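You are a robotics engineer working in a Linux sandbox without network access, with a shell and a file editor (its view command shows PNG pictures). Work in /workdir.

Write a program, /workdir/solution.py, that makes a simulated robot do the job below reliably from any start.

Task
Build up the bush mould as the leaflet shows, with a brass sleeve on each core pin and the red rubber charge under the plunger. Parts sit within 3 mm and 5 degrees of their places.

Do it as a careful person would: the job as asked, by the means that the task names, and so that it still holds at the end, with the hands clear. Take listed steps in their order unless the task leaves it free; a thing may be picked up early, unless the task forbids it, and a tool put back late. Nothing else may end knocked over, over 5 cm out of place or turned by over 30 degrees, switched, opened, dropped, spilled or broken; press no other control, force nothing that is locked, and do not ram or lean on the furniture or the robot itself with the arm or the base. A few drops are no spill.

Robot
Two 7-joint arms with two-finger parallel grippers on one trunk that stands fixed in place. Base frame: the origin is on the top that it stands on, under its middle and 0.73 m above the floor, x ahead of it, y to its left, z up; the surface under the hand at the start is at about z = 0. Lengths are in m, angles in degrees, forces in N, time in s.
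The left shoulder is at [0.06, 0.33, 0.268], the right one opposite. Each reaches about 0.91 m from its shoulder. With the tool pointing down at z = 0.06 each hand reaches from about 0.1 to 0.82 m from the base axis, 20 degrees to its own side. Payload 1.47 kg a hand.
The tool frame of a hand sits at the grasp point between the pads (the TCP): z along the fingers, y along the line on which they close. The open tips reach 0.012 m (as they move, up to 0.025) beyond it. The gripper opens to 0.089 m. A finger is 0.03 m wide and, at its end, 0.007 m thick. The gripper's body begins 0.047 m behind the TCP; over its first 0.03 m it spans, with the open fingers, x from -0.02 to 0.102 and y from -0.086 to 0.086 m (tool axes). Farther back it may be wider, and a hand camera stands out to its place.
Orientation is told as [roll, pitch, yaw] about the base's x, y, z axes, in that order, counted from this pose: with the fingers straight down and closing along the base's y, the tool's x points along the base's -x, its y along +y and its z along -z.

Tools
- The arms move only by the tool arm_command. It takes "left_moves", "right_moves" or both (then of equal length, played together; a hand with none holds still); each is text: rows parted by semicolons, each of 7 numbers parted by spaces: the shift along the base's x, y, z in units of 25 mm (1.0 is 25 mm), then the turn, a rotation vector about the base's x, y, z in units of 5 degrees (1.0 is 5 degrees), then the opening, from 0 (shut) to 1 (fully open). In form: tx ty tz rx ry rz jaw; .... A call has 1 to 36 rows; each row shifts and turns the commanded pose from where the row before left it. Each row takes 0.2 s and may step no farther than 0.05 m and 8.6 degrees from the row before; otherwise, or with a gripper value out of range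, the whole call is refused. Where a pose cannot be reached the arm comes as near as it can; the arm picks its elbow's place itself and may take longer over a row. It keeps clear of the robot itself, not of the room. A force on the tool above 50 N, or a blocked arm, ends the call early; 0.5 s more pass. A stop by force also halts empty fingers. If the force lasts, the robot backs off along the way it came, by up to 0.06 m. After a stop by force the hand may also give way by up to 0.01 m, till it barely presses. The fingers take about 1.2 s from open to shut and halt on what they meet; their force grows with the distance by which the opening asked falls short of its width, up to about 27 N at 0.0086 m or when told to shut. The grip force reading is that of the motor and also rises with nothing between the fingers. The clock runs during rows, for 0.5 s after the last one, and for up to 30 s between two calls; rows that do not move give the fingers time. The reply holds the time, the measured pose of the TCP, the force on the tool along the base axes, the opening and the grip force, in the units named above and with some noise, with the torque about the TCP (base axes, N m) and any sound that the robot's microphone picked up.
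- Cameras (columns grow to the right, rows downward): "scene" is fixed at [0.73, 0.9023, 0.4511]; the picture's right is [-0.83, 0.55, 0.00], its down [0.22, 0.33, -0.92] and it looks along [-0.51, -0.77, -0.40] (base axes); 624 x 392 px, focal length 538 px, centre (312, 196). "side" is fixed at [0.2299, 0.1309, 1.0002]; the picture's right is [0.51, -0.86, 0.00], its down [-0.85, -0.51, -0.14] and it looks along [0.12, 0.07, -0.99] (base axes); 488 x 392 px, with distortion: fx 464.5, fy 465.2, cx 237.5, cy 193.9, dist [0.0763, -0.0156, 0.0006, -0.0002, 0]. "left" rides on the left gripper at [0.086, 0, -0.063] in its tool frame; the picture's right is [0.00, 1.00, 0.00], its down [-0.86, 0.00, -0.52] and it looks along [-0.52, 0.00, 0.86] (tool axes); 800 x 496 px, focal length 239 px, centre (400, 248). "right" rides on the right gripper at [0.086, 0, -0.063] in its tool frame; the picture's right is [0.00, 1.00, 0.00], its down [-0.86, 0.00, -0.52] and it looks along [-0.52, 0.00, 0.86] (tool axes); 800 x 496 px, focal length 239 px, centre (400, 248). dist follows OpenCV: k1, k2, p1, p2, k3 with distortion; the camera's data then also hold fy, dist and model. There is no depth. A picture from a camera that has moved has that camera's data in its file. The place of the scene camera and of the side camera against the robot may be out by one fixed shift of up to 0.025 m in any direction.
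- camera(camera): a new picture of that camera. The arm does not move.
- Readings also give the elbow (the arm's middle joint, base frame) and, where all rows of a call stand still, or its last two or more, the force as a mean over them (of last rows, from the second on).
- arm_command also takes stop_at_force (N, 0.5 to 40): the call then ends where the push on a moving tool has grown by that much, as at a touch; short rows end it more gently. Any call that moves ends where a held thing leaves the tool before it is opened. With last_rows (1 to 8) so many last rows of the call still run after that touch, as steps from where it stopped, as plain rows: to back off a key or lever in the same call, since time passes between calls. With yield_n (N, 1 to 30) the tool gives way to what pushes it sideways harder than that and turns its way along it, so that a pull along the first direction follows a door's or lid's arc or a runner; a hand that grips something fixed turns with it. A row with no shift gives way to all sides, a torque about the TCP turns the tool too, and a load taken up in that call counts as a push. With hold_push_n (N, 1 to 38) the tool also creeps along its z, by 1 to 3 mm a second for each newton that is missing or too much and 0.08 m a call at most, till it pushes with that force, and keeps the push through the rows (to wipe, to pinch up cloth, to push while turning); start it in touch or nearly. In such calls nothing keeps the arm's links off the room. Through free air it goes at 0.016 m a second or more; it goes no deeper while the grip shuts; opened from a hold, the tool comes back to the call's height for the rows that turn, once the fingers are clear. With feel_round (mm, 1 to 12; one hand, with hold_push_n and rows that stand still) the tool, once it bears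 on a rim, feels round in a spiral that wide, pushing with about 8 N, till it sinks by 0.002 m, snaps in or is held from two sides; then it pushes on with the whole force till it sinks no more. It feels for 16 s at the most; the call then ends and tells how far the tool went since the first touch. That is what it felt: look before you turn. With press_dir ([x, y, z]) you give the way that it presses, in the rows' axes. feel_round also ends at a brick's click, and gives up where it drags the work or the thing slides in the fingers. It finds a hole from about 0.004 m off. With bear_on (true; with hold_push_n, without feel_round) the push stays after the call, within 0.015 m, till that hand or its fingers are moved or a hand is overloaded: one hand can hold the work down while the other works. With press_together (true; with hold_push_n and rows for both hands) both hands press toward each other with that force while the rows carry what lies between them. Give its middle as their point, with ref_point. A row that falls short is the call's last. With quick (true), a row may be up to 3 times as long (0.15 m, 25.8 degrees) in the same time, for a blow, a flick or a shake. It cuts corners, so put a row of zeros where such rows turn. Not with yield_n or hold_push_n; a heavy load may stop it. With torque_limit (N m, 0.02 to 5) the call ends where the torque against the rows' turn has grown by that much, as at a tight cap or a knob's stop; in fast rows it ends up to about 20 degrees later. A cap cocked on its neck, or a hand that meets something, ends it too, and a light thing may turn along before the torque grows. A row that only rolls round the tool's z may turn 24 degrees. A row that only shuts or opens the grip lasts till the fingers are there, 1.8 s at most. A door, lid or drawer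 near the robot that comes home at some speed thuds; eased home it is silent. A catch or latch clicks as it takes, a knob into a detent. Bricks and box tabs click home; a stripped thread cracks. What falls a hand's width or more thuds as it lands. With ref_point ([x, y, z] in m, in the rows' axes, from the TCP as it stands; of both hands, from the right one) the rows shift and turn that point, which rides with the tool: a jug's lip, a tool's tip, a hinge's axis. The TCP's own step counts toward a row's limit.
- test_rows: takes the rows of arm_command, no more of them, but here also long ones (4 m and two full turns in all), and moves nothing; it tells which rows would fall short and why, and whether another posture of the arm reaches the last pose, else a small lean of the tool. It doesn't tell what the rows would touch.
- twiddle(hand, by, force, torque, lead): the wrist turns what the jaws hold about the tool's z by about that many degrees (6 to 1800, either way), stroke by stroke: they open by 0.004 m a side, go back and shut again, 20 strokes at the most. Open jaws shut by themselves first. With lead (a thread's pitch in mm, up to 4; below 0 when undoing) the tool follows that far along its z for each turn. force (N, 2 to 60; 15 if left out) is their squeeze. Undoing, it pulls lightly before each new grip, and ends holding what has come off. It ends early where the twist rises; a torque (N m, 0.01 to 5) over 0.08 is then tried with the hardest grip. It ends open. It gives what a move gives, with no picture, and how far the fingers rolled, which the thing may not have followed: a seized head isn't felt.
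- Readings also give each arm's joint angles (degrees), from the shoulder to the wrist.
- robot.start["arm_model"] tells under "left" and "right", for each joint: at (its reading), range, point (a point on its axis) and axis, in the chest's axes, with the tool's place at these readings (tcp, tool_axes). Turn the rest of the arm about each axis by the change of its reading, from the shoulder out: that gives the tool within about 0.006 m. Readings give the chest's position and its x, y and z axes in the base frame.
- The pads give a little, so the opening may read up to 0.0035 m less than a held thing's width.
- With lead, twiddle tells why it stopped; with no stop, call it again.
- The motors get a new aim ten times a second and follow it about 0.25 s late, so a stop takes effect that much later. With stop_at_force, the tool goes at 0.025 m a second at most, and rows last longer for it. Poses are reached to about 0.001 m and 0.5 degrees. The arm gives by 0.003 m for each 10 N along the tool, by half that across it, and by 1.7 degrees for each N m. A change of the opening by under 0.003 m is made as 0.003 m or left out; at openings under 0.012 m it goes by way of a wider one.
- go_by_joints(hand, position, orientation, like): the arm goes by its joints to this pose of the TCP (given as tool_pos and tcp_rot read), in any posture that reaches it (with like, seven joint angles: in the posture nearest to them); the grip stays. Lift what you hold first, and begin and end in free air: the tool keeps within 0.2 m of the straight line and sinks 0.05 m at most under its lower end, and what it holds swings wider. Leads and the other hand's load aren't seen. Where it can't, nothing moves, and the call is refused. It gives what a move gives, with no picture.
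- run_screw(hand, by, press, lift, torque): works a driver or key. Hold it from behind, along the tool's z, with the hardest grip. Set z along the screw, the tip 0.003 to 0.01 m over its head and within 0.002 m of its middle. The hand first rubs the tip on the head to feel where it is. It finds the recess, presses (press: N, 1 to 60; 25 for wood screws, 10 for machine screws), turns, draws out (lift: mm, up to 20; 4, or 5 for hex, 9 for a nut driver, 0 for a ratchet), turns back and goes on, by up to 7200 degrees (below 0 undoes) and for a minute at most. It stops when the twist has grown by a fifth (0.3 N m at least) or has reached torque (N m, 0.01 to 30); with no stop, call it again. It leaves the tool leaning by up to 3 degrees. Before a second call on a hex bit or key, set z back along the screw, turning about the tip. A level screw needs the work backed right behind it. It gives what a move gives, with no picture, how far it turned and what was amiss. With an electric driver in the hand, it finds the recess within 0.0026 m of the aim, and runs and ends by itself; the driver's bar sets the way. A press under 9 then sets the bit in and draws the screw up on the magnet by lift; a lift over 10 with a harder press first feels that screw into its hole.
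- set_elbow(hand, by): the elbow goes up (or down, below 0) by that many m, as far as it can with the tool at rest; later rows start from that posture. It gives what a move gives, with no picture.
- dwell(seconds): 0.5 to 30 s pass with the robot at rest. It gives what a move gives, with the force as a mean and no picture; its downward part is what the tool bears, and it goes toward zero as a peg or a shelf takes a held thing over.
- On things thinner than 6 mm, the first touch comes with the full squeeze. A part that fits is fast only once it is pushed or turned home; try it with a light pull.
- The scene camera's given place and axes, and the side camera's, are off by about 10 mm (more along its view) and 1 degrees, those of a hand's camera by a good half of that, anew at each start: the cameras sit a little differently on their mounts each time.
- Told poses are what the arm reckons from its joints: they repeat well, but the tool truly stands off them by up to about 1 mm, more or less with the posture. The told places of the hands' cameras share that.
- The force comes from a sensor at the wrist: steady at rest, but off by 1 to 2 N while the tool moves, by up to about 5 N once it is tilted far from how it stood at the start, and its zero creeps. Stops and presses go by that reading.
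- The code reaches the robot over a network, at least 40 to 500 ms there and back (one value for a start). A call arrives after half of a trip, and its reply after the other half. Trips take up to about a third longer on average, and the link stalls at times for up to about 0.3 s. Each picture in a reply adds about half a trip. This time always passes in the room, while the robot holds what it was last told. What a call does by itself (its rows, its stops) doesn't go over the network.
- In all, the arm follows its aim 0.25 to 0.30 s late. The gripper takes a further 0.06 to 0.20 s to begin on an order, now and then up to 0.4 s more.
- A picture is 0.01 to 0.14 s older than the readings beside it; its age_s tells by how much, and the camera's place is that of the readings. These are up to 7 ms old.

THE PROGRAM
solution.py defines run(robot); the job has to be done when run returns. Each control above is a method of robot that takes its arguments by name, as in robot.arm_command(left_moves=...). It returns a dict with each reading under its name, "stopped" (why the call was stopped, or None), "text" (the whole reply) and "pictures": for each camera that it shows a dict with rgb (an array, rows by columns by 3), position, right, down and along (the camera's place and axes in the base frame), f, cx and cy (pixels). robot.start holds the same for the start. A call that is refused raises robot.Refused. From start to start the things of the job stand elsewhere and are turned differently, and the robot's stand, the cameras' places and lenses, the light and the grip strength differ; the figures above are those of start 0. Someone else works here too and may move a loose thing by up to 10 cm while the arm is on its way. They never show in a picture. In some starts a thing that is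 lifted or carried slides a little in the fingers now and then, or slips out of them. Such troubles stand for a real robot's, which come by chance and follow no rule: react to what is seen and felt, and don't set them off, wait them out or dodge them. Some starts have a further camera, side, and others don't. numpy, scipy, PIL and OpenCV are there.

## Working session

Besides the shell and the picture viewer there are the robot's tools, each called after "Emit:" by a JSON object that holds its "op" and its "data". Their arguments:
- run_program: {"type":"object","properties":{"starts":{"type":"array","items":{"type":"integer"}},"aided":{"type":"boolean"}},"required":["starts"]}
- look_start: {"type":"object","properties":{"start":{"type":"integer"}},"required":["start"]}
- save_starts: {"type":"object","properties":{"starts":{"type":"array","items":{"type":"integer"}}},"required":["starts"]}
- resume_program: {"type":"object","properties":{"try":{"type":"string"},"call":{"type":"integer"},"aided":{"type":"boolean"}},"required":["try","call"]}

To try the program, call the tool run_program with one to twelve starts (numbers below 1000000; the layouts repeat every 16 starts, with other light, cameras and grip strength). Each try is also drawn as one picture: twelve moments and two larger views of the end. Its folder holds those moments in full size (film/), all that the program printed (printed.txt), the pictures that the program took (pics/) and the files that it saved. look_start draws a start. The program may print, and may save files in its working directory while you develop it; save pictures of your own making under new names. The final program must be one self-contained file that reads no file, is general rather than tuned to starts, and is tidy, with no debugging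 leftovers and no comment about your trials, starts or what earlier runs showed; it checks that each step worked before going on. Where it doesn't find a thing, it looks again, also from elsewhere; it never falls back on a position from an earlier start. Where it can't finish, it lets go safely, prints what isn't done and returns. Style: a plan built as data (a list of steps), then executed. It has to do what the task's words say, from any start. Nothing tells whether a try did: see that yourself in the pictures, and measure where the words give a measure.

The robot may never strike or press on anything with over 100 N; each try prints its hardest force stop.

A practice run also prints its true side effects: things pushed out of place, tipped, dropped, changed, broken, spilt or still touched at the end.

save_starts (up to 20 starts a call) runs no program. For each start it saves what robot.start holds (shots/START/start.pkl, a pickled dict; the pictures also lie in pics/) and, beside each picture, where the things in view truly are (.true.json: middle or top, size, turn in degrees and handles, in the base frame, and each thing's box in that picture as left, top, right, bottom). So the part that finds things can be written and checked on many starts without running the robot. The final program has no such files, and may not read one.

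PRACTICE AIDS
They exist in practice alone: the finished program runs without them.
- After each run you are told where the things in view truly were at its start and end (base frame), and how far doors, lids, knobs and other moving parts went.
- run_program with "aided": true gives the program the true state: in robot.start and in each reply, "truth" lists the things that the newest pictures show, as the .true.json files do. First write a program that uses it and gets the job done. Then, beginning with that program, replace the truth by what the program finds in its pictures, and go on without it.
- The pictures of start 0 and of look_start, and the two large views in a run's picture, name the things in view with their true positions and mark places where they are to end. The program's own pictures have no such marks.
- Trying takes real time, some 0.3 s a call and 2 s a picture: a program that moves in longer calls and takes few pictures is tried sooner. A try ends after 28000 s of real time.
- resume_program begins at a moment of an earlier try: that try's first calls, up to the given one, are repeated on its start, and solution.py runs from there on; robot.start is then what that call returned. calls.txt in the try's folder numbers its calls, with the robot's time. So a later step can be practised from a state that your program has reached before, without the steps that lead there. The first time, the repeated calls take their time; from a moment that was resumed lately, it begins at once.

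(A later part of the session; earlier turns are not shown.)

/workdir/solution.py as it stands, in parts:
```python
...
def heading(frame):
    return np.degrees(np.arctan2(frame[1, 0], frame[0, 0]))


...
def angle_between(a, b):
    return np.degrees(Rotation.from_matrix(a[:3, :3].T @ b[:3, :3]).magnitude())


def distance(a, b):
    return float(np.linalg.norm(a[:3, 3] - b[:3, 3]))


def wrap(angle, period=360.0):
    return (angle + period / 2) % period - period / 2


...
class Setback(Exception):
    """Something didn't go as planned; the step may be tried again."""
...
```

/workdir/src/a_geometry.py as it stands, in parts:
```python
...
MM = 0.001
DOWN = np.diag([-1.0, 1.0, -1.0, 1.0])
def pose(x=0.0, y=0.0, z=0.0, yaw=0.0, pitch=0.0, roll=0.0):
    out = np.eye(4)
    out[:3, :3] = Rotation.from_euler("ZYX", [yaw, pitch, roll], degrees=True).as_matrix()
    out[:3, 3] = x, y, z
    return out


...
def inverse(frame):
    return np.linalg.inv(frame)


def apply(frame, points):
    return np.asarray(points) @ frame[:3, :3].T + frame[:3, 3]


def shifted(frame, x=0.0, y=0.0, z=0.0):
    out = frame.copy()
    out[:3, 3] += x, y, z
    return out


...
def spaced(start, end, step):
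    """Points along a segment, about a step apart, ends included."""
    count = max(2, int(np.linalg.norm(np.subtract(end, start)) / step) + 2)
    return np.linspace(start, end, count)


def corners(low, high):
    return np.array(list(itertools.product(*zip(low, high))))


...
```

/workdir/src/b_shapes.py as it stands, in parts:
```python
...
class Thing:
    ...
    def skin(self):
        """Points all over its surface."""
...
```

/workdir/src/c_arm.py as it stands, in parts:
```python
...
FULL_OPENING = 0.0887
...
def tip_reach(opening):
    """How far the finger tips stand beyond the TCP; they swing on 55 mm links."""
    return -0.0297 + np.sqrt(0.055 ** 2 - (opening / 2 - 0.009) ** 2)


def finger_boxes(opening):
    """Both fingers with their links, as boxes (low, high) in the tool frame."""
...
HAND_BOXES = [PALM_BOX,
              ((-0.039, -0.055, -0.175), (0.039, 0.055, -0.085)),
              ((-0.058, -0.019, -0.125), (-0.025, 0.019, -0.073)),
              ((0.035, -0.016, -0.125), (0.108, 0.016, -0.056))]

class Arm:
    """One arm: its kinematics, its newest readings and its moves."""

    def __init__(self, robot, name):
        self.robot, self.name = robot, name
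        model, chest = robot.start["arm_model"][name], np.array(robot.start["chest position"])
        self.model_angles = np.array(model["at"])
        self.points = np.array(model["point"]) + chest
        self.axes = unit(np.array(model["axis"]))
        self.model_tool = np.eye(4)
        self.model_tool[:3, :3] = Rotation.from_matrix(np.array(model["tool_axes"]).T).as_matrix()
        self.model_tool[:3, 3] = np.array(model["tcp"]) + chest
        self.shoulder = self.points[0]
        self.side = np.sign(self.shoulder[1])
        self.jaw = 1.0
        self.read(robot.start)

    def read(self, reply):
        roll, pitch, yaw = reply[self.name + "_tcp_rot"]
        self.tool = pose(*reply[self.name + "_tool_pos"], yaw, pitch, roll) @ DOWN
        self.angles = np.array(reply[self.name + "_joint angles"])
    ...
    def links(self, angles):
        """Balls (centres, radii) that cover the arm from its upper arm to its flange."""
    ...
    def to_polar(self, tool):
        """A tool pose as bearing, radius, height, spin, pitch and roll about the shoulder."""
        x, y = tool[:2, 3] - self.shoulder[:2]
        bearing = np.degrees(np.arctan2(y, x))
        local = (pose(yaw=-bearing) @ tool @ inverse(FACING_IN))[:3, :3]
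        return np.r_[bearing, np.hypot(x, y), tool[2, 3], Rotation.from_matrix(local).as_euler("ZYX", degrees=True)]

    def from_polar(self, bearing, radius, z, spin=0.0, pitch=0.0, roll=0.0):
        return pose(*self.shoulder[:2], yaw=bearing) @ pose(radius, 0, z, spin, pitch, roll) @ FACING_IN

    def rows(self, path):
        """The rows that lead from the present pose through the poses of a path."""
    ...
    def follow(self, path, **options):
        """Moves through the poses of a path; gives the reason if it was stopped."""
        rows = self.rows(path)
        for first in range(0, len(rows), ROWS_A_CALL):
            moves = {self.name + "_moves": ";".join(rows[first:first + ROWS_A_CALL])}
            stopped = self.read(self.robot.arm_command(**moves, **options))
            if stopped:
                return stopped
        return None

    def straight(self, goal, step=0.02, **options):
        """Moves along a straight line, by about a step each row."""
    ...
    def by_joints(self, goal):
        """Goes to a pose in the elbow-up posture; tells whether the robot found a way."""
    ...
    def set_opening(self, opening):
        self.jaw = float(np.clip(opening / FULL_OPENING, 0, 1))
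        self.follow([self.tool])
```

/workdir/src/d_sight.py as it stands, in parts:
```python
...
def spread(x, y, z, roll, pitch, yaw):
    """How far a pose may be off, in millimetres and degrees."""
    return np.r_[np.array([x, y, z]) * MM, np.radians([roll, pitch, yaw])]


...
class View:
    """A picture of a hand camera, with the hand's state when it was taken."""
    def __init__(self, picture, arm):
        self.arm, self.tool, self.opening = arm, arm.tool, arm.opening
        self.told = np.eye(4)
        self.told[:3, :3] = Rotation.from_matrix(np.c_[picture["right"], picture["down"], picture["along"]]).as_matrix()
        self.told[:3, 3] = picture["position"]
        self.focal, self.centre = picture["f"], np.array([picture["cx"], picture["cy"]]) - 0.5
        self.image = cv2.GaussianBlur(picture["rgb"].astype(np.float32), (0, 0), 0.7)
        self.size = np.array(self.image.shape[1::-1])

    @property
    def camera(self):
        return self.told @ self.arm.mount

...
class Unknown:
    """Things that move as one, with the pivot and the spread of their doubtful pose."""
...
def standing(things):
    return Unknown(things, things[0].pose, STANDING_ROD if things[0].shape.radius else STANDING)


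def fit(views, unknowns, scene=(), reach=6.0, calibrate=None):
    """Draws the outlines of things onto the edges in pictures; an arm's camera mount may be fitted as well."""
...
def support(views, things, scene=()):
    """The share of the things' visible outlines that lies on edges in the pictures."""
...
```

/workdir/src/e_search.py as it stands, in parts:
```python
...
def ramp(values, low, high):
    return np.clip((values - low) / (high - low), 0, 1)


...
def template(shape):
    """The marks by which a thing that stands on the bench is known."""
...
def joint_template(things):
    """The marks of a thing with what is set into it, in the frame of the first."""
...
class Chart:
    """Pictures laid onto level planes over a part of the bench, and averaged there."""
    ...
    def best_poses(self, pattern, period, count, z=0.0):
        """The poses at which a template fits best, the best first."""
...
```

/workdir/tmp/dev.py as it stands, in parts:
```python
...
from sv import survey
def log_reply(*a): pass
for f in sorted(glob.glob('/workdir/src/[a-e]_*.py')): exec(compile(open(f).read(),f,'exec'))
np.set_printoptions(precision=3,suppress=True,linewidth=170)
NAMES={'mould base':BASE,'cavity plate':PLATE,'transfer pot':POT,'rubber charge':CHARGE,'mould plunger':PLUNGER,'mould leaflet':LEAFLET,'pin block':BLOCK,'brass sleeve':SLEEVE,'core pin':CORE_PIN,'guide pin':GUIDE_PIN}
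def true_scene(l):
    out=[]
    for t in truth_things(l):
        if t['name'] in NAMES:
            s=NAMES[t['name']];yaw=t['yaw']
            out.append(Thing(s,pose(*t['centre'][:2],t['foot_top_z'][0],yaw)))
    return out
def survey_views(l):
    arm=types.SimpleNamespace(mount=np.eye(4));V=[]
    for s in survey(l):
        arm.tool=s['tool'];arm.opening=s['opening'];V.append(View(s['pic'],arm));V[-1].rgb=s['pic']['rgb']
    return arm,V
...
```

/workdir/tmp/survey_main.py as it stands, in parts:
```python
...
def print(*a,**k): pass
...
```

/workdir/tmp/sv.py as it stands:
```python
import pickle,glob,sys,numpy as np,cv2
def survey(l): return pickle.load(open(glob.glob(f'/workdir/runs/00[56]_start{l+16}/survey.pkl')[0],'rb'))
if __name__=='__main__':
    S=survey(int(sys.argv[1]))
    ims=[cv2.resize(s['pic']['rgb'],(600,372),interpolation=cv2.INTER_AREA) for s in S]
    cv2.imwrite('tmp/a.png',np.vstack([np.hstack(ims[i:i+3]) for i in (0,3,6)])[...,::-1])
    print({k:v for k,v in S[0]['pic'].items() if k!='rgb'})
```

```bash
cd /workdir; cat > src/f_plan.py <<'E'
# ---------------------------------------------------------------------------------------------------
# Planning: room for the hand, grips and routes
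# ---------------------------------------------------------------------------------------------------

TRAVEL_HEIGHT = 0.098  # what hangs lowest from a hand passes over every pin at this height
PAD_DEPTH = 0.008      # from the finger tips to the middle of what they hold


def balls(points, radius):
    return np.c_[points, np.full(len(points), radius)]


def trunk_balls(arms):
    """The arms' columns and the mast between them."""
    mast = [balls(spaced((0, 0, 0), (0, 0, 0.06), 0.01), 0.049),
            balls(spaced((-0.09, 0, 0.098), (0.058, 0, 0.098), 0.01), 0.032),
            balls(spaced((0, 0, 0.11), (-0.2, 0, 0.76), 0.02), 0.035)]
    return np.vstack(mast + [balls(spaced((*arm.shoulder[:2], 0), arm.shoulder, 0.015), 0.068) for arm in arms])


class Room:
    """What one arm has to keep clear of."""

    def __init__(self, arm, arms, things):
        self.arm = arm
        bulky = [trunk_balls(arms)]
        for other in arms:
            if other is not arm:
                centres, radii = other.links(other.angles)
                bulky += [np.c_[centres[0], radii + 0.02], balls([other.shoulder], 0.14),
                          balls(apply(other.tool, [(0, 0, -0.02), (0.03, 0, -0.1)]), 0.11)]
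        bulky += [balls(thing.skin(), 0.008) for thing in things if thing.shape is LEAFLET]
        self.bulky = np.vstack(bulky)
        self.all = np.vstack(bulky + [balls(thing.skin(), 0) for thing in things if thing.shape is not LEAFLET])

    def around(self, frame, boxes):
        """The least gap between some boxes in a frame and anything in the room, up to 3 cm."""
        low, high = np.array(boxes).transpose(1, 0, 2)
        local = (self.all[:, :3] - frame[:3, 3]) @ frame[:3, :3]
        reach = self.all[:, 3:] + 0.03
        near = ((local > low.min(0) - reach) & (local < high.max(0) + reach)).all(1)
        outside = np.maximum(np.maximum(low[:, None] - local[near], local[near] - high[:, None]), 0)
        return (np.linalg.norm(outside, axis=2) - self.all[near, 3]).min(initial=0.03)

    def hand_gap(self, tool, opening):
        return self.around(tool, finger_boxes(opening) + HAND_BOXES)

    def load_gap(self, shape, frame):
        return self.around(frame, [((-shape.length / 2, -shape.width / 2, 0),
                                    (shape.length / 2, shape.width / 2, shape.height))])

    def arm_gap(self, angles):
        """The least gap around the wrist and forearm of a posture."""
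        centres, radii = self.arm.links(angles)
        beyond = np.linalg.norm(centres[0] - self.arm.shoulder, axis=1) > 0.22
        apart = np.linalg.norm(centres[0][beyond, None] - self.bulky[:, :3], axis=2)
        return (apart - radii[beyond, None] - self.bulky[:, 3]).min()

    def gap(self, tools, opening, load=None):
        """The least gap over some tool poses, with a load (shape, hold); negative if one is out of reach."""
        postures, reached = self.arm.postures(tools)
        if not reached.all():
            return -1.0
        gaps = [min(self.hand_gap(tool, opening), self.arm_gap(angles)) for tool, angles in zip(tools, postures)]
        if load:
            gaps += [self.load_gap(load[0], tool @ load[1]) for tool in tools]
        return min(gaps)

    def route(self, goal, opening, load=None):
        """A free path from the tool's pose to a goal, swinging about the shoulder; None if there is none."""
        arm = self.arm
        start, end = arm.to_polar(arm.tool), arm.to_polar(goal)
        needed = min(0.012, self.gap([goal], opening, load) - MM, max(self.gap([arm.tool], opening, load), 0) - MM)
        if needed < -MM:
            return None
        for rise, (inner, outer) in itertools.product((0, 0.05, 0.12, 0.2, 0.28), ((0, 1), (0.3, 0.55), (0.3, 0.36))):
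            stops = [start, start.copy(), end.copy(), end]
            for stop in stops[1:3]:
                stop[1] = np.clip(stop[1], inner, outer)
                stop[2] = max(stop[2], min(start[2], end[2]) + rise)
            path = []
            for a, b in zip(stops, stops[1:]):
                change = np.abs(b - a)
                count = max(np.hypot(np.radians(change[0]) * max(a[1], b[1]), np.hypot(*change[1:3])) / 0.03,
                            (abs((b - a)[0] + (b - a)[3]) + change[4:].sum()) / 7.5)
                path += [arm.from_polar(*stop) for stop in np.linspace(a, b, int(np.ceil(count)) + 1)[1:]]
            path = path or [goal]
            if self.gap(path[:-1] or path, opening, load) >= needed:
                return path
        return None


def grasp(shape, tips, lean=0.0, offset=0.0):
    """The tool's pose in the frame of a thing that it holds, with its lowest tip corner at a height."""
    height = tips + PAD_DEPTH * np.cos(np.radians(lean)) + 0.015 * abs(np.sin(np.radians(lean)))
    return pose(offset, 0, height, pitch=lean) @ DOWN @ pose(z=PAD_DEPTH - tip_reach(shape.width))


def lowest_tip(tool, opening):
    return apply(tool, np.vstack([corners(*box) for box in finger_boxes(opening)[::4]]))[:, 2].min()


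def raised(tool, height):
    """The tool moved straight up or down till its open finger tips are at a height."""
    return shifted(tool, z=height - lowest_tip(tool, 0.02))


@dataclass
class Grip:
    arm: Arm
    grasp: np.ndarray  # the tool in the thing's frame
    pick_turn: float   # which way round the thing is taken
    place_turn: float  # and set down
    opening: float
    skew: float = 0.0  # a sideways lean at the pick only, for the farthest reach
    cost: float = 0.0

    def pick_tool(self, thing_pose, width):
        pad = pose(z=tip_reach(width) - PAD_DEPTH)
        return thing_pose @ pose(yaw=self.pick_turn) @ self.grasp @ pad @ pose(roll=self.skew) @ inverse(pad)


def best_pose(room, tools, width, opening, clear_height, bound):
    """Of some tool poses, the one that is best reached from above and has most room: (cost, index)."""
    above = [shifted(tool, z=clear_height) for tool in tools]
    postures, reached = room.arm.postures(tools + above)
    reached = reached.reshape(2, -1).all(0)
    strain = 0.4 * (postures[:, 6] / 180) ** 2 + 0.5 * ramp(postures[:, 3], 55, 36) + 0.5 * ramp(postures[:, 3], 172, 179)
    best = bound, None
    for index in sorted(np.flatnonzero(reached), key=lambda index: strain[index]):
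        if strain[index] >= best[0]:
            break
        gap = min(room.hand_gap(tools[index], opening), room.hand_gap(tools[index], width) + MM)
        if gap > 0:
            gap = min(gap, room.arm_gap(postures[index]), room.arm_gap(postures[len(tools) + index]),
                      *(room.hand_gap(shifted(tools[index], z=share * clear_height), opening) for share in (0.2, 0.6, 1)))
        cost = strain[index] + 4 * ramp(gap, 0.008, 0) ** 2
        if gap > MM and cost < best[0]:
            best = cost, index
    return best


def plan_grip(rooms, thing, start, target, tip_heights, floor):
    """The easiest grip that takes a thing from a pose and sets it at a target, with the tips above a floor."""
    shape = thing.shape
    turns = np.arange(0, 360, 15) if shape.radius else (0, 180)
    offsets = (0,) if shape.radius else (0, -0.012, 0.012, -0.024, 0.024)
    options = []
    for (room, arm_cost), (rank, tips), lean, offset, margin, skew in itertools.product(
            rooms, enumerate(tip_heights), (0, 7, -7, 14, -14, 21, -21, 28, -28), offsets, (0.007, 0.0035),
            (0, 6, -6, 12, -12, 18, -18) if not shape.radius else (0,)):
        if not (skew and (offset or rank or margin < 0.005)):
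            cost = (arm_cost + 0.8 * rank + (lean / 16) ** 2 + (offset / 0.014) ** 2 + 0.6 * (margin < 0.005)
                    + 2 * bool(skew) + (skew / 9) ** 2)
            options.append((cost, room, grasp(shape, tips, lean, offset), shape.width + 2 * margin, skew))
    best = None
    for cost, room, tool, opening, skew in sorted(options, key=lambda option: option[0]):
        bound = (best.cost if best else 20.0) - cost
        if bound <= 0:
            break
        picks = [Grip(room.arm, tool, turn, 0, opening, skew).pick_tool(start, shape.width) for turn in turns]
        pick_cost, pick = best_pose(room, picks, shape.width, opening, TRAVEL_HEIGHT - start[2, 3], bound)
        if pick is not None:
            places = [target @ pose(yaw=turn) @ tool for turn in turns]
            places = [shifted(place, z=max(0, floor + 0.005 - lowest_tip(place, shape.width))) for place in places]
            place_cost, place = best_pose(room, places, shape.width, shape.width + 0.008,
                                          max(TRAVEL_HEIGHT - target[2, 3], 0.04), bound - pick_cost)
            if place is not None:
                best = Grip(room.arm, tool, turns[pick], turns[place], opening, skew, cost + pick_cost + place_cost)
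    return best


E
sed -i 's/\[a-e\]_/[a-f]_/' tmp/dev.py
cat > tmp/t5.py <<'E'
from dev import *
STEPS=[(CORE_PIN,x,.010,(.026,),.028) for x in CORE_PLACES]+[(SLEEVE,x,.028,(.007,.012),.028) for x in CORE_PLACES]+[(GUIDE_PIN,x,.010,(.042,),.028) for x in GUIDE_PLACES]+[(PLATE,0,.028,(.007,.014),.028),(POT,0,.054,(.006,.013),.054),(CHARGE,0,.060,(.005,),.078),(PLUNGER,0,.071,(.014,),.078)]
for l in map(int,sys.argv[1:]):
    rob=types.SimpleNamespace(start=pickle.load(open(f'shots/{l}/start.pkl','rb')))
    arms=[Arm(rob,'left'),Arm(rob,'right')];sc=true_scene(l);base=[t for t in sc if t.shape is BASE][0];done=[]
    def put(a,T): a.tool=T;a.angles=a.postures(T)[0][0]
    put(arms[0],arms[0].from_polar(65,.3,.4));put(arms[1],arms[1].from_polar(-15,.26,.4))
    out=[];t0=time.time()
    for s,x,z,tips,floor in STEPS:
        th=[t for t in sc if t.shape is s and t not in done][0];tg=base.pose@pose(x,0,z)
        rooms=[(Room(a,arms,[t for t in sc if t is not th]),c) for a,c in zip(arms,(0,1.2))]
        t1=time.time();g=plan_grip(rooms,th,th.pose,tg,tips,floor)
        if g is None: out.append(f'{s.name[:6]} NONE')
        else:
            a=g.arm;room=[r for r,_ in rooms if r.arm is a][0];keep=a.tool
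            P=shifted(g.pick_tool(th.pose,s.width),z=TRAVEL_HEIGHT-th.pose[2,3]);put(a,P)
            Q=shifted(tg@pose(yaw=g.place_turn)@g.grasp,z=TRAVEL_HEIGHT-z+(.01 if z>.05 else 0));r=room.route(Q,s.width,(s,inverse(g.grasp)));put(a,keep)
            lean=np.degrees(np.arcsin(-g.grasp[0,2]))
            if g.cost>.7 or r is None: out.append(f'{s.name[-6:]} {a.name[0]} c{g.cost:.1f} lean{lean:.0f} sk{g.skew} op{(g.opening-s.width)*500:.0f} tip{lowest_tip(g.grasp,s.width)*1000:.0f} sp{a.to_polar(P)[3]:.0f}/{a.to_polar(Q)[3]:.0f} rt{r and len(r)} {time.time()-t1:.0f}s')
        th.pose=tg;done.append(th)
    print(l,'%.0fs'%(time.time()-t0),' | '.join(out),flush=True)
E
(OMP_NUM_THREADS=1 python tmp/t5.py 0 1 2 3 4 5 6 7 > tmp/o1.txt &  OMP_NUM_THREADS=1 python tmp/t5.py 8 9 10 11 12 13 14 15 > tmp/o2.txt; wait); cat tmp/o1.txt tmp/o2.txt
```

```text
0 3s sleeve l c1.3 lean-7 sk0 op7 tip7 sp-12/47 rt9 1s | sleeve l c3.5 lean-21 sk0 op7 tip7 sp84/68 rt16 1s | sleeve l c1.1 lean-7 sk0 op7 tip7 sp-2/61 rt15 1s | charge l c0.7 lean-0 sk0 op7 tip5 sp68/69 rt10 0s
1 4s sleeve l c0.9 lean-0 sk0 op7 tip7 sp3/59 rt10 1s | sleeve l c0.9 lean-0 sk0 op7 tip7 sp-4/64 rt9 1s | sleeve l c1.8 lean-14 sk0 op7 tip7 sp4/69 rt10 1s | charge l c4.5 lean-28 sk0 op7 tip5 sp69/61 rt9 1s
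2 2s sleeve l c1.6 lean-7 sk0 op7 tip7 sp46/-26 rt17 1s | sleeve l c1.3 lean-7 sk0 op7 tip7 sp-17/-19 rt5 0s | sleeve l c1.1 lean-7 sk0 op7 tip7 sp4/-42 rt13 1s | de pin l c0.9 lean-14 sk0 op7 tip42 sp5/8 rt16 0s
3 3s sleeve l c0.9 lean-0 sk0 op7 tip7 sp7/53 rt9 1s | sleeve l c0.9 lean-0 sk0 op7 tip7 sp7/56 rt13 1s | sleeve l c0.9 lean-0 sk0 op7 tip7 sp-7/60 rt12 1s
4 2s re pin l c0.9 lean-14 sk0 op7 tip26 sp-19/-7 rt7 0s | sleeve l c1.8 lean-14 sk0 op7 tip7 sp2/22 rt11 0s | sleeve l c1.3 lean-7 sk0 op7 tip7 sp-10/19 rt10 0s | sleeve l c1.1 lean-7 sk0 op7 tip7 sp-5/16 rt6 1s | de pin l c1.2 lean-14 sk0 op7 tip42 sp1/-2 rt9 0s
5 3s sleeve l c1.3 lean-7 sk0 op7 tip7 sp-1/33 rt13 1s | sleeve l c0.9 lean-0 sk0 op7 tip7 sp-37/31 rt15 1s | sleeve l c0.9 lean-0 sk0 op7 tip7 sp3/29 rt5 1s | er pot r c2.3 lean14 sk0 op7 tip6 sp74/-31 rt12 0s
6 4s sleeve l c1.1 lean-0 sk0 op7 tip7 sp104/-59 rt21 1s | sleeve l c0.9 lean-0 sk0 op7 tip7 sp-6/-62 rt6 1s | sleeve l c0.9 lean-0 sk0 op7 tip7 sp4/-65 rt9 1s | er pot l c1.7 lean14 sk0 op7 tip6 sp16/-63 rt11 0s
7 3s sleeve l c1.1 lean7 sk0 op7 tip7 sp-0/-40 rt6 1s | sleeve l c0.9 lean-0 sk0 op7 tip7 sp-7/-43 rt8 1s | sleeve l c0.9 lean-0 sk0 op7 tip7 sp2/-45 rt8 1s | er pot r c2.1 lean14 sk0 op7 tip6 sp-22/65 rt14 0s
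8 3s sleeve l c0.9 lean-0 sk0 op7 tip7 sp-4/58 rt15 1s | sleeve l c0.9 lean-0 sk0 op7 tip7 sp-6/53 rt12 1s | sleeve l c0.9 lean-0 sk0 op7 tip7 sp5/48 rt9 1s
9 3s sleeve l c0.9 lean-0 sk0 op7 tip7 sp-2/45 rt6 1s | sleeve l c0.9 lean-0 sk0 op7 tip7 sp2/48 rt6 1s | sleeve l c0.9 lean-0 sk0 op7 tip7 sp5/52 rt14 1s | charge l c3.9 lean-28 sk0 op7 tip5 sp63/47 rt11 0s
10 3s sleeve l c1.4 lean-7 sk0 op7 tip7 sp-0/60 rt9 1s | sleeve l c0.9 lean-0 sk0 op7 tip7 sp2/66 rt7 1s | sleeve l c0.9 lean-0 sk0 op7 tip7 sp4/72 rt10 1s
11 3s sleeve l c0.9 lean-0 sk0 op7 tip7 sp-0/47 rt7 1s | sleeve l c1.8 lean-14 sk0 op7 tip7 sp-2/42 rt15 1s | sleeve l c0.9 lean-0 sk0 op7 tip7 sp1/39 rt9 1s
12 4s sleeve l c2.0 lean-14 sk0 op7 tip7 sp1/-15 rt16 1s | sleeve l c1.4 lean-0 sk0 op7 tip7 sp75/-17 rt13 2s | sleeve l c0.9 lean-0 sk0 op7 tip7 sp2/-18 rt4 1s | charge l c2.6 lean-21 sk0 op7 tip5 sp-21/-17 rt11 0s
13 4s sleeve l c0.9 lean-0 sk0 op7 tip7 sp-3/4 rt7 1s | sleeve l c0.9 lean-0 sk0 op7 tip7 sp5/4 rt7 1s | sleeve l c0.9 lean-0 sk0 op7 tip7 sp-1/4 rt9 1s | er pot l c1.9 lean21 sk0 op7 tip6 sp7/4 rt8 0s | lunger l c4.0 lean-0 sk12 op7 tip14 sp-85/4 rt13 1s
14 4s sleeve l c1.0 lean-0 sk0 op7 tip7 sp-51/54 rt17 1s | sleeve l c1.5 lean-7 sk0 op7 tip7 sp3/49 rt8 1s | sleeve l c1.3 lean-7 sk0 op7 tip7 sp-3/45 rt11 1s | charge l c6.4 lean-21 sk-12 op7 tip5 sp-75/49 rt21 1s
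15 4s sleeve l c0.9 lean-0 sk0 op7 tip7 sp-2/44 rt8 1s | sleeve l c0.9 lean-0 sk0 op7 tip7 sp-3/41 rt11 1s | sleeve l c0.9 lean-0 sk0 op7 tip7 sp30/39 rt12 1s |  plate l c0.8 lean14 sk0 op7 tip7 sp27/42 rt9 0s | er pot r c2.7 lean7 sk0 op3 tip6 sp-20/-24 rt11 1s
```

```bash
cd /workdir; python - <<'E'
import re
s=open('src/c_arm.py').read()
s=s.replace("""        self.jaw = 1.0
        self.read(robot.start)
""","""        self.jaw = 1.0
        self.read(robot.start)
        self.lens = inverse(self.tool) @ camera_pose(robot.start["pictures"][name])
        self.mount = np.eye(4)  # from where the camera is told to be to where it truly is
        self.calibrated = False
""")
s=s.replace('''class Arm:
''','''def camera_pose(picture):
    out = np.eye(4)
    out[:3, :3] = Rotation.from_matrix(np.c_[picture["right"], picture["down"], picture["along"]]).as_matrix()
    out[:3, 3] = picture["position"]
    return out


class Arm:
''')
s=s.replace("rows = self.rows(path)\n","rows = self.rows(path + [path[-1]] * 2)\n")
s=s.replace("""        self.follow([self.tool])
""","""        self.follow([self.tool])

    def look(self):
        return View(self.robot.camera(camera=self.name)["pictures"][self.name], self)
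""")
open('src/c_arm.py','w').write(s)
s=open('src/d_sight.py').read()
a=s.index("        self.arm, self.tool, self.opening = arm");b=s.index("        self.focal, self.centre")
s=s[:a]+"""        self.arm, self.opening, self.told = arm, arm.opening, camera_pose(picture)
        self.tool = self.told @ inverse(arm.lens)
"""+s[b:]
s=s.replace("        self.size = np.array(self.image.shape[1::-1])\n","        self.size = np.array(self.image.shape[1::-1])\n        log_view(self, picture)  #DEV\n")
open('src/d_sight.py','w').write(s)
s=open('tmp/dev.py').read()
s=s.replace("def log_reply(*a): pass","def log_reply(*a): pass\ndef log_view(v,p): v.rgb=p['rgb']\ndef log(*a): pass")
s=s.replace("arm.tool=s['tool'];","arm.lens=inverse(s['tool'])@camera_pose(s['pic']);")
open('tmp/dev.py','w').write(s)
E
cat > src/g_job.py <<'E'
# ---------------------------------------------------------------------------------------------------
# The plan
# ---------------------------------------------------------------------------------------------------

@dataclass(frozen=True)
class Step:
    title: str
    shape: Shape
    x: float      # its place along the base
    seat: float   # the height of its underside once it is home
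    mouth: float  # the height of its underside when it first meets the mould
    floor: float  # the height of the face that the fingers have to stay above
    tips: tuple   # how far down the part the fingers may reach, the best first


PLAN = ([Step(f"core pin {n}", CORE_PIN, x, 0.010, 0.028, 0.028, (0.027,)) for n, x in enumerate(CORE_PLACES, 1)]
        + [Step(f"sleeve {n}", SLEEVE, x, 0.028, 0.053, 0.028, (0.009, 0.013)) for n, x in enumerate(CORE_PLACES, 1)]
        + [Step(f"guide pin {n}", GUIDE_PIN, x, 0.010, 0.028, 0.028, (0.044,)) for n, x in enumerate(GUIDE_PLACES, 1)]
        + [Step("cavity plate", PLATE, 0, 0.028, 0.074, 0.028, (0.009, 0.014)),
           Step("transfer pot", POT, 0, 0.054, 0.074, 0.054, (0.008, 0.013)),
           Step("rubber charge", CHARGE, 0, 0.060, 0.078, 0.078, (0.005,)),
           Step("plunger", PLUNGER, 0, 0.071, 0.078, 0.078, (0.014,))])

# Tool poses about the shoulder: bearing, radius, height, spin, pitch
SURVEY = [(-45, 0.27, 0.33, 0, 0), (10, 0.27, 0.33, 0, 0), (25, 0.45, 0.33, 0, -15), (-10, 0.52, 0.33, 0, -15),
          (-42, 0.55, 0.33, 0, -15), (-40, 0.48, 0.33, -90, 0), (-5, 0.45, 0.33, -90, 0), (5, 0.45, 0.33, 90, 0),
          (-30, 0.48, 0.33, 90, 0)]
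PARKED = {"left": (65, 0.30, 0.40), "right": (-15, 0.26, 0.40)}


def period_of(shape):
    return 0 if shape.radius else 360 if shape in (BLOCK, LEAFLET) else 180


def level(frame, z):
    return pose(frame[0, 3], frame[1, 3], z, heading(frame))


def move_group(things, frame):
    motion = frame @ inverse(things[0].pose)
    for thing in things:
        thing.pose = motion @ thing.pose


def settle_group(views, things, scene, reach, z):
    """Fits upright things that stand at a known height; gives the support for the result."""
    move_group(things, level(things[0].pose, z))
    fit(views, [standing(things)], scene, reach)
    share = support(views, things, scene)
    move_group(things, level(things[0].pose, z))
    return share


def candidates(views, chart, things, scene, count):
    """The poses on the bench at which a group of things shows best: (merit, pose), the best first."""
    pattern, before = joint_template(things), things[0].pose
    full = sum(max(mark[3], 0) for mark in pattern)
    found = []
    for frame, score in chart.best_poses(pattern, period_of(things[0].shape), count):
        move_group(things, frame)
        share = settle_group(views, things, scene, 3.0 if len(views) > 3 else 5.0, 0.0)
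        found.append((share * score / full, things[0].pose))
    move_group(things, before)
    return sorted(found, key=lambda entry: -entry[0])


class Job:
    def __init__(self, robot):
        self.arms = [Arm(robot, "left"), Arm(robot, "right")]
        self.arm = self.arms[0]
        self.base, self.block, self.leaflet = (Thing(shape, pose()) for shape in (BASE, BLOCK, LEAFLET))
        self.scene = []
        self.held, self.hold = None, None
        self.built = {}

    # ---- moving ----

    def room(self, arm, without=None):
        return Room(arm, self.arms, [thing for thing in self.scene if thing is not without])

    def load(self):
        return self.held and (self.held.shape, self.hold)

    def go(self, goal):
        """Takes the hand at work along a free route to a pose."""
        arm = self.arm
        path = self.room(arm, self.held).route(goal, max(arm.opening, arm.jaw * FULL_OPENING), self.load())
        if path is None:
            raise Setback("no free route")
        stopped = arm.follow(path)
        if stopped or distance(arm.tool, goal) > 0.004 or angle_between(arm.tool, goal) > 2.5:
            raise Setback(f"the hand didn't get where it was sent ({stopped})")

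    def creep(self, goal, step=0.005):
        """A straight move that ends at the first touch; tells whether it got there."""
        return not self.arm.straight(goal, step, stop_at_force=5)

    def align(self, goal):
        for _ in range(2):
            if distance(self.arm.tool, goal) > 0.4 * MM or angle_between(self.arm.tool, goal) > 0.3:
                self.arm.straight(goal)

    def engage(self, arm):
        """Makes an arm the one at work, with the other one out of the way."""
        if arm is not self.arm:
            self.go(self.arm.from_polar(*PARKED[self.arm.name]))
            self.arm = arm
        if not arm.calibrated:
            self.calibrate()

    # ---- finding things ----

    def group(self, thing):
        """A thing's holder, or itself, with all that is set into it."""
        root = thing.holder or thing
        return [root] + [other for other in self.scene if other.holder is root]

    def survey(self):
        left, right = self.arms
        for arm in (right, left):
            arm.jaw = 0.15
            arm.straight(shifted(arm.tool, z=max(0.38 - arm.tool[2, 3], 0)))
        right.by_joints(right.from_polar(*PARKED["right"]))
        left.by_joints(left.from_polar(*SURVEY[0]))
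        views = [left.look()]
        for stop in SURVEY[1:]:
            self.go(left.from_polar(*stop))
            views.append(left.look())
        rough, pot = Chart(views, WORK_AREA, 0.005), Thing(POT, pose())
        for thing in (self.base, pot):
            thing.pose = rough.best_poses(template(thing.shape), 180, 1)[0][0]
        fit(views, [standing([self.base]), standing([pot])], (), 10, left)
        chart = Chart(views, WORK_AREA, 0.0025)
        pins = [Thing(shape, pose(*at, STORE_FLOOR), self.block)
                for shape, store in ((CORE_PIN, CORE_STORE), (GUIDE_PIN, GUIDE_STORE)) for at in store]
        groups = [[self.base], [pot], [self.block] + pins]
        groups += [[Thing(shape, pose())] for shape in (PLATE, CHARGE, PLUNGER, SLEEVE, SLEEVE, SLEEVE)]
        for things in groups:
            found = [entry for entry in candidates(views, chart, things, self.scene, 5 if things[0].shape.radius else 3)
                     if all(distance(entry[1], other.pose) > 0.014 for other in self.scene)]
            move_group(things, found[0][1])
            log("found", things[0].shape.name, show(found[0][1]), [round(entry[0], 2) for entry in found])  #DEV
            self.scene += things
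        chart = Chart(views, ((0.2, -0.6), (1.1, 0.6)), 0.004)
        self.leaflet.pose = candidates(views, chart, [self.leaflet], (), 3)[0][1]
        self.scene.append(self.leaflet)
        self.survey_views = views
        log("mount", show(left.mount), "leaflet", show(self.leaflet.pose))  #DEV

    def calibrate(self):
        """Finds how the camera of the arm at work sits, from views of the mould from all round."""
        arm, things = self.arm, self.group(self.base)
        arm.jaw = 0.6
        room = self.room(arm)
        top = max(thing.pose[2, 3] + thing.shape.height for thing in things)
        views = []
        for spin, height in ((0, 0.16), (-100, 0.13), (-50, 0.075), (40, 0.13), (110, 0.075)):
            bearing = arm.to_polar(self.base.pose @ DOWN)[0]
            options = [self.base.pose @ pose(0, 0, top + height + rise, bearing + spin + 180 - heading(self.base.pose), lean)
                       @ DOWN @ pose(x=-0.02) for rise in (0, 0.05, 0.12) for lean in (0, 15, -15)]
            for tool in options:
                if room.gap([tool], 0.06) > 0.015:
                    self.go(tool)
                    views.append(arm.look())
                    break
        if arm is not self.arms[0]:
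            known = self.base.pose
            self.locate(self.base, views[0], 0.04)
            shift = known[:3, 3] - self.base.pose[:3, 3]
            arm.mount = pose(*shift @ views[0].told[:3, :3])
            move_group(things, known)
        fit(views, [standing(things)], self.scene, 10, arm)
        log("calibrated", arm.name, len(views), show(arm.mount), show(self.base.pose), support(views, things, self.scene))  #DEV
        move_group(things, level(self.base.pose, 0))
        arm.calibrated = True

    def locate(self, thing, view, within):
        """Finds a thing again near its last place; tells how far it has moved, or None."""
        things = self.group(thing)
        root, before = things[0], things[0].pose
        others = [other for other in self.scene if other not in things and other.shape is root.shape]
        for half in (0.008, within):
            chart = Chart([view], (before[:2, 3] - half, before[:2, 3] + half), 0.0015)
            found = [entry for entry in candidates([view], chart, things, self.scene, 1 if half < 0.01 else 4)
                     if all(distance(entry[1], other.pose) > 0.012 for other in others)]
            log("locate", root.shape.name, half, [(round(merit, 2), show(frame)) for merit, frame in found[:2]])  #DEV
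            if found and found[0][0] > (0.42 if half < 0.01 else 0.3):
                turn = wrap(heading(found[0][1]) - heading(before), period_of(root.shape) or 1e-9)
                move_group(things, pose(*found[0][1][:3, 3], heading(before) + turn))
                return distance(root.pose, before) + abs(np.radians(turn)) * root.shape.length / 2
        return None

    # ---- the steps ----

    def target(self, step):
        return self.base.pose @ pose(step.x, 0, step.seat)

    def choose(self, step, thing):
        rooms = [(self.room(arm, thing), 0.0 if arm is self.arm else 1.2) for arm in self.arms]
        grip = plan_grip(rooms, thing, thing.pose, self.target(step), step.tips, step.floor)
        if grip is None:
            raise Setback("no way to grip it")
        log("grip", grip.arm.name, round(grip.cost, 2), show(grip.grasp @ DOWN), grip.pick_turn, grip.place_turn, grip.opening, grip.skew)  #DEV
        return grip

    def fetch(self, step):
        thing = min((thing for thing in self.scene if thing.shape is step.shape and thing.holder is not self.base),
                    key=lambda thing: distance(thing.pose, self.base.pose))
        shape = thing.shape
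        for _ in range(4):
            grip = self.choose(step, thing)
            self.engage(grip.arm)
            arm = self.arm
            arm.jaw = grip.opening / FULL_OPENING
            self.go(raised(grip.pick_tool(thing.pose, shape.width), TRAVEL_HEIGHT))
            moved = self.locate(thing, arm.look(), 0.13)
            if moved is None:
                raise Setback("it isn't where it was")
            if moved < 0.005:
                break
        z = thing.pose[2, 3]
        if not self.creep(raised(grip.pick_tool(thing.pose, shape.width), z + shape.height + 0.012)):
            raise Setback("something is in the hand's way")
        view = arm.look()
        before = thing.pose
        share = settle_group([view], [thing], self.scene, 4, z)
        log("close", show(before), show(thing.pose), share)  #DEV
        pick = grip.pick_tool(thing.pose, shape.width)
        self.align(shifted(pick, z=arm.tool[2, 3] - pick[2, 3]))
        if not self.creep(pick, 0.003):
            raise Setback("the fingers met something")
        log("at pick", show(inverse(pick) @ arm.tool))  #DEV
        arm.set_opening(0)
        if abs(arm.opening - shape.width + 0.0015) > 0.004:
            raise Setback("the grip missed")
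        self.held, thing.holder = thing, None
        self.hold = inverse(arm.tool) @ thing.pose
        arm.straight(shifted(arm.tool, z=0.02), 0.004)
        arm.straight(shifted(arm.tool, z=TRAVEL_HEIGHT - z - 0.02), 0.015)
        self.measure_hold(arm.look())
        return grip

    def measure_hold(self, view):
        thing = self.held
        thing.pose = view.tool @ self.hold
        pivot = view.tool @ pose(z=tip_reach(thing.shape.width) - PAD_DEPTH)
        loose = spread(0.6, 1, 2, 0.5, 1, 0.01) if thing.shape.radius else spread(3, 1.5, 3, 1, 3, 1)
        unknown = Unknown([thing], pivot, loose)
        fit([view], [unknown], (), 5)
        log("hold", (unknown.moved[:3] * 1000).round(2), np.degrees(unknown.moved[3:]).round(2), support([view], [thing]))  #DEV
        self.hold = inverse(view.tool) @ thing.pose

    def place_tool(self, step, grip):
        upright = self.target(step) @ pose(yaw=grip.place_turn)
        return upright @ inverse(self.hold)

    def set_down(self, step, grip):
        arm, thing = self.arm, self.held
        over = max(TRAVEL_HEIGHT, step.mouth + 0.025) - step.seat
        room = self.room(arm, thing)
        above = shifted(self.place_tool(step, grip), z=over)
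        sides = [above @ pose(y=side) for side in (0.09, -0.09)] if thing.shape.length > 0.1 else [above]
        for tool in sides:
            if room.gap([tool], arm.opening, self.load()) > 0.012:
                self.go(tool)
                view = arm.look()
                self.measure_hold(view)
                self.locate(self.base, view, 0.13)
        self.go(shifted(self.place_tool(step, grip), z=over))
        if not self.creep(shifted(self.place_tool(step, grip), z=step.mouth - step.seat + 0.012)):
            raise Setback("something is in the part's way")
        view = arm.look()
        self.measure_hold(view)
        if len(sides) == 1:
            share = settle_group([view], self.group(self.base), self.scene, 3, 0)
            log("base", show(self.base.pose), share)  #DEV
        place = self.place_tool(step, grip)
        mouth = shifted(place, z=step.mouth - step.seat + 0.003)
        self.creep(mouth, 0.003)
        self.align(mouth)
        log("at mouth", show(inverse(mouth) @ arm.tool))  #DEV
        deepest = shifted(place, z=max(-0.008, step.floor + 0.002 - lowest_tip(place, arm.opening)))
        for _ in range(3):
            stopped = arm.straight(deepest, 0.0015, stop_at_force=8)
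            log("underside at", (arm.tool @ self.hold)[2, 3].round(4))  #DEV
            if not stopped or (arm.tool @ self.hold)[2, 3] < step.seat + 0.006:
                break
        arm.follow([arm.tool])
        thing.pose = arm.tool @ self.hold
        arm.set_opening(thing.shape.width + 0.008)
        self.held, thing.holder = None, self.base
        thing.pose = self.target(step)
        arm.straight(raised(arm.tool, max(step.seat + thing.shape.height, step.floor) + 0.025), 0.008)
        view = arm.look()
        share = settle_group([view], self.group(self.base), self.scene, 3, 0)
        unknown = Unknown([thing], thing.pose, spread(0.3, 0.3, 5, 0.3, 0.3, 0.01) if thing.shape.radius else spread(3, 3, 5, 2, 2, 3))
        fit([view], [unknown], self.scene, 6)
        log("placed", show(self.base.pose), share, show(inverse(self.target(step)) @ thing.pose), support([view], [thing], self.scene))  #DEV
        thing.pose = self.target(step)
        arm.straight(raised(arm.tool, max(TRAVEL_HEIGHT, lowest_tip(arm.tool, 0.02))))


def run(robot):
    job = Job(robot)
    start_log(job)  #DEV
    job.survey()
    job.calibrate()
    for step in PLAN:
        log("====", step.title)  #DEV
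        job.set_down(step, job.fetch(step))
    job.go(job.arm.from_polar(*PARKED[job.arm.name]))
E
cat > src/z_dev.py <<'E'


import pickle, time, traceback
LOG = {"job": None, "views": [], "file": None, "t": 0.0, "truth": None}


def show(frame):
    return "(%.1f %.1f %.1f | %.1f %.1f %.1f)" % (*frame[:3, 3] * 1000, *Rotation.from_matrix(frame[:3, :3]).as_euler("ZYX", degrees=True))


def log(*words):
    if LOG["file"] is None:
        LOG["file"] = open("log.txt", "w")
    LOG["file"].write(" ".join("%.2f" % w if isinstance(w, float) and abs(w) > .1 else str(w) for w in words) + "\n")
    LOG["file"].flush()


def start_log(job):
    LOG["job"] = job


def log_reply(arm, reply):
    log("    %.1f %s %s F%s T%s w%.1f g%.0f j%s %s" % (reply["time_s"], arm.name[0], show(arm.tool @ DOWN), arm.force.round(1).tolist(),
        np.round(reply[arm.name + "_ft_torque"], 2).tolist(), arm.opening * 1000, arm.squeeze, arm.angles[[2, 3, 6]].round().astype(int).tolist(), reply["stopped"] or ""))


def log_view(view, picture):
    job = LOG["job"]
    index = len(LOG["views"])
    LOG["views"].append(dict(pic={k: v for k, v in picture.items() if k != "rgb"}, arm=view.arm.name, lens=view.arm.lens, mount=view.arm.mount, opening=view.opening,
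                             scene=[(t.shape.name, t.pose, t.holder and t.holder.shape.name, t is job.held) for t in job.scene], hold=job.hold))
    log("    view", index)
    pickle.dump(LOG["views"], open("views.pkl", "wb"))


real_run = run


def run(robot):
    try:
        real_run(robot)
    except Exception:
        log(traceback.format_exc())
        print(traceback.format_exc()[-300:])
E
cat > build.sh <<'E'
#!/bin/bash
# ./build.sh [final]
cd /workdir
if [ "$1" = final ]; then cat src/[a-y]_*.py | grep -v '#DEV' > solution.py; else cat src/[a-z]_*.py > solution.py; fi
python -m py_compile solution.py && wc -l solution.py
E
chmod +x build.sh; ./build.sh
```

```text
1264 solution.py
```

Emit:
{"op": "run_program", "data": {"starts": [3]}}

```text
start 3: the program ran to its end; ended at 304 s after 158 calls; force stops 0; side effects: tm sleeve1 is still touched; picture: runs/007_start3/film.png
truly, at the start (base frame, m): mould base middle [0.482, 0.206, 0.014], turned -140.0 degrees; core pin middle [0.417, 0.063, 0.026], turned 86.0 degrees; core pin middle [0.375, 0.066, 0.026], turned 86.0 degrees; core pin middle [0.333, 0.069, 0.026], turned 86.0 degrees; guide pin middle [0.4, 0.018, 0.036], turned 86.0 degrees; guide pin middle [0.344, 0.022, 0.036], turned 86.0 degrees; brass sleeve middle [0.355, 0.134, 0.013], turned -12.0 degrees; brass sleeve middle [0.226, 0.074, 0.013], turned -95.0 degrees; brass sleeve middle [0.292, 0.154, 0.013], turned -74.0 degrees; cavity plate middle [0.67, 0.201, 0.013], turned -93.0 degrees; transfer pot middle [0.618, -0.097, 0.012], turned -5.0 degrees; rubber charge middle [0.475, -0.062, 0.006], turned 140.0 degrees; mould plunger middle [0.546, 0.041, 0.014], turned -1.0 degrees; pin block middle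 [0.374, 0.043, 0.009], turned 176.0 degrees; mould leaflet middle [0.59, -0.279, 0.133], turned -179.0 degrees
truly, at the end (base frame, m): mould base middle [0.482, 0.206, 0.014], turned -140.0 degrees; core pin middle [0.456, 0.184, 0.032], turned 71.0 degrees; core pin middle [0.482, 0.206, 0.032], turned 96.0 degrees; core pin middle [0.508, 0.228, 0.032], turned 101.0 degrees; guide pin middle [0.4, 0.018, 0.036], turned 86.0 degrees; guide pin middle [0.344, 0.022, 0.036], turned 86.0 degrees; brass sleeve middle [0.456, 0.184, 0.041], turned -147.0 degrees; brass sleeve middle [0.226, 0.075, 0.111], turned -94.0 degrees; brass sleeve middle [0.483, 0.206, 0.041], turned 146.0 degrees; cavity plate middle [0.67, 0.201, 0.013], turned -93.0 degrees; transfer pot middle [0.618, -0.097, 0.012], turned -5.0 degrees; rubber charge middle [0.475, -0.062, 0.006], turned 140.0 degrees; mould plunger middle [0.546, 0.041, 0.014], turned -1.0 degrees; pin block middle [0.374, 0.043, 0.009], turned 176.0 degrees; blue work t-shirt middle [-0.164, 0.14, 0.041], its own corners (two of the hem, then the upper outer ends) [[-0.12, 0.276, 0.002], [-0.145, 0.14, 0.001], [-0.241, 0.226, 0.003], [-0.085, 0.21, 0.001]], the middle of its top edge [-0.173, 0.0, 0.009], 13% lying open; mould leaflet middle [0.59, -0.279, 0.133], turned -179.0 degrees
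~~~~~~~~^^^^^^^^^^^^^^^^^^^^^^^
  File "solution.py", line 1178, in set_down
    self.go(shifted(self.place_tool(step, grip), z=over))
    ~~~~~~~^^^^^^^^^^^^^^^^^^^^^^^^^^^^^^^^^^^^^^^^^^^^^^
  File "solution.py", line 998, in go
    raise Setback("no free route")
<run_path>.Setback: no free route
```

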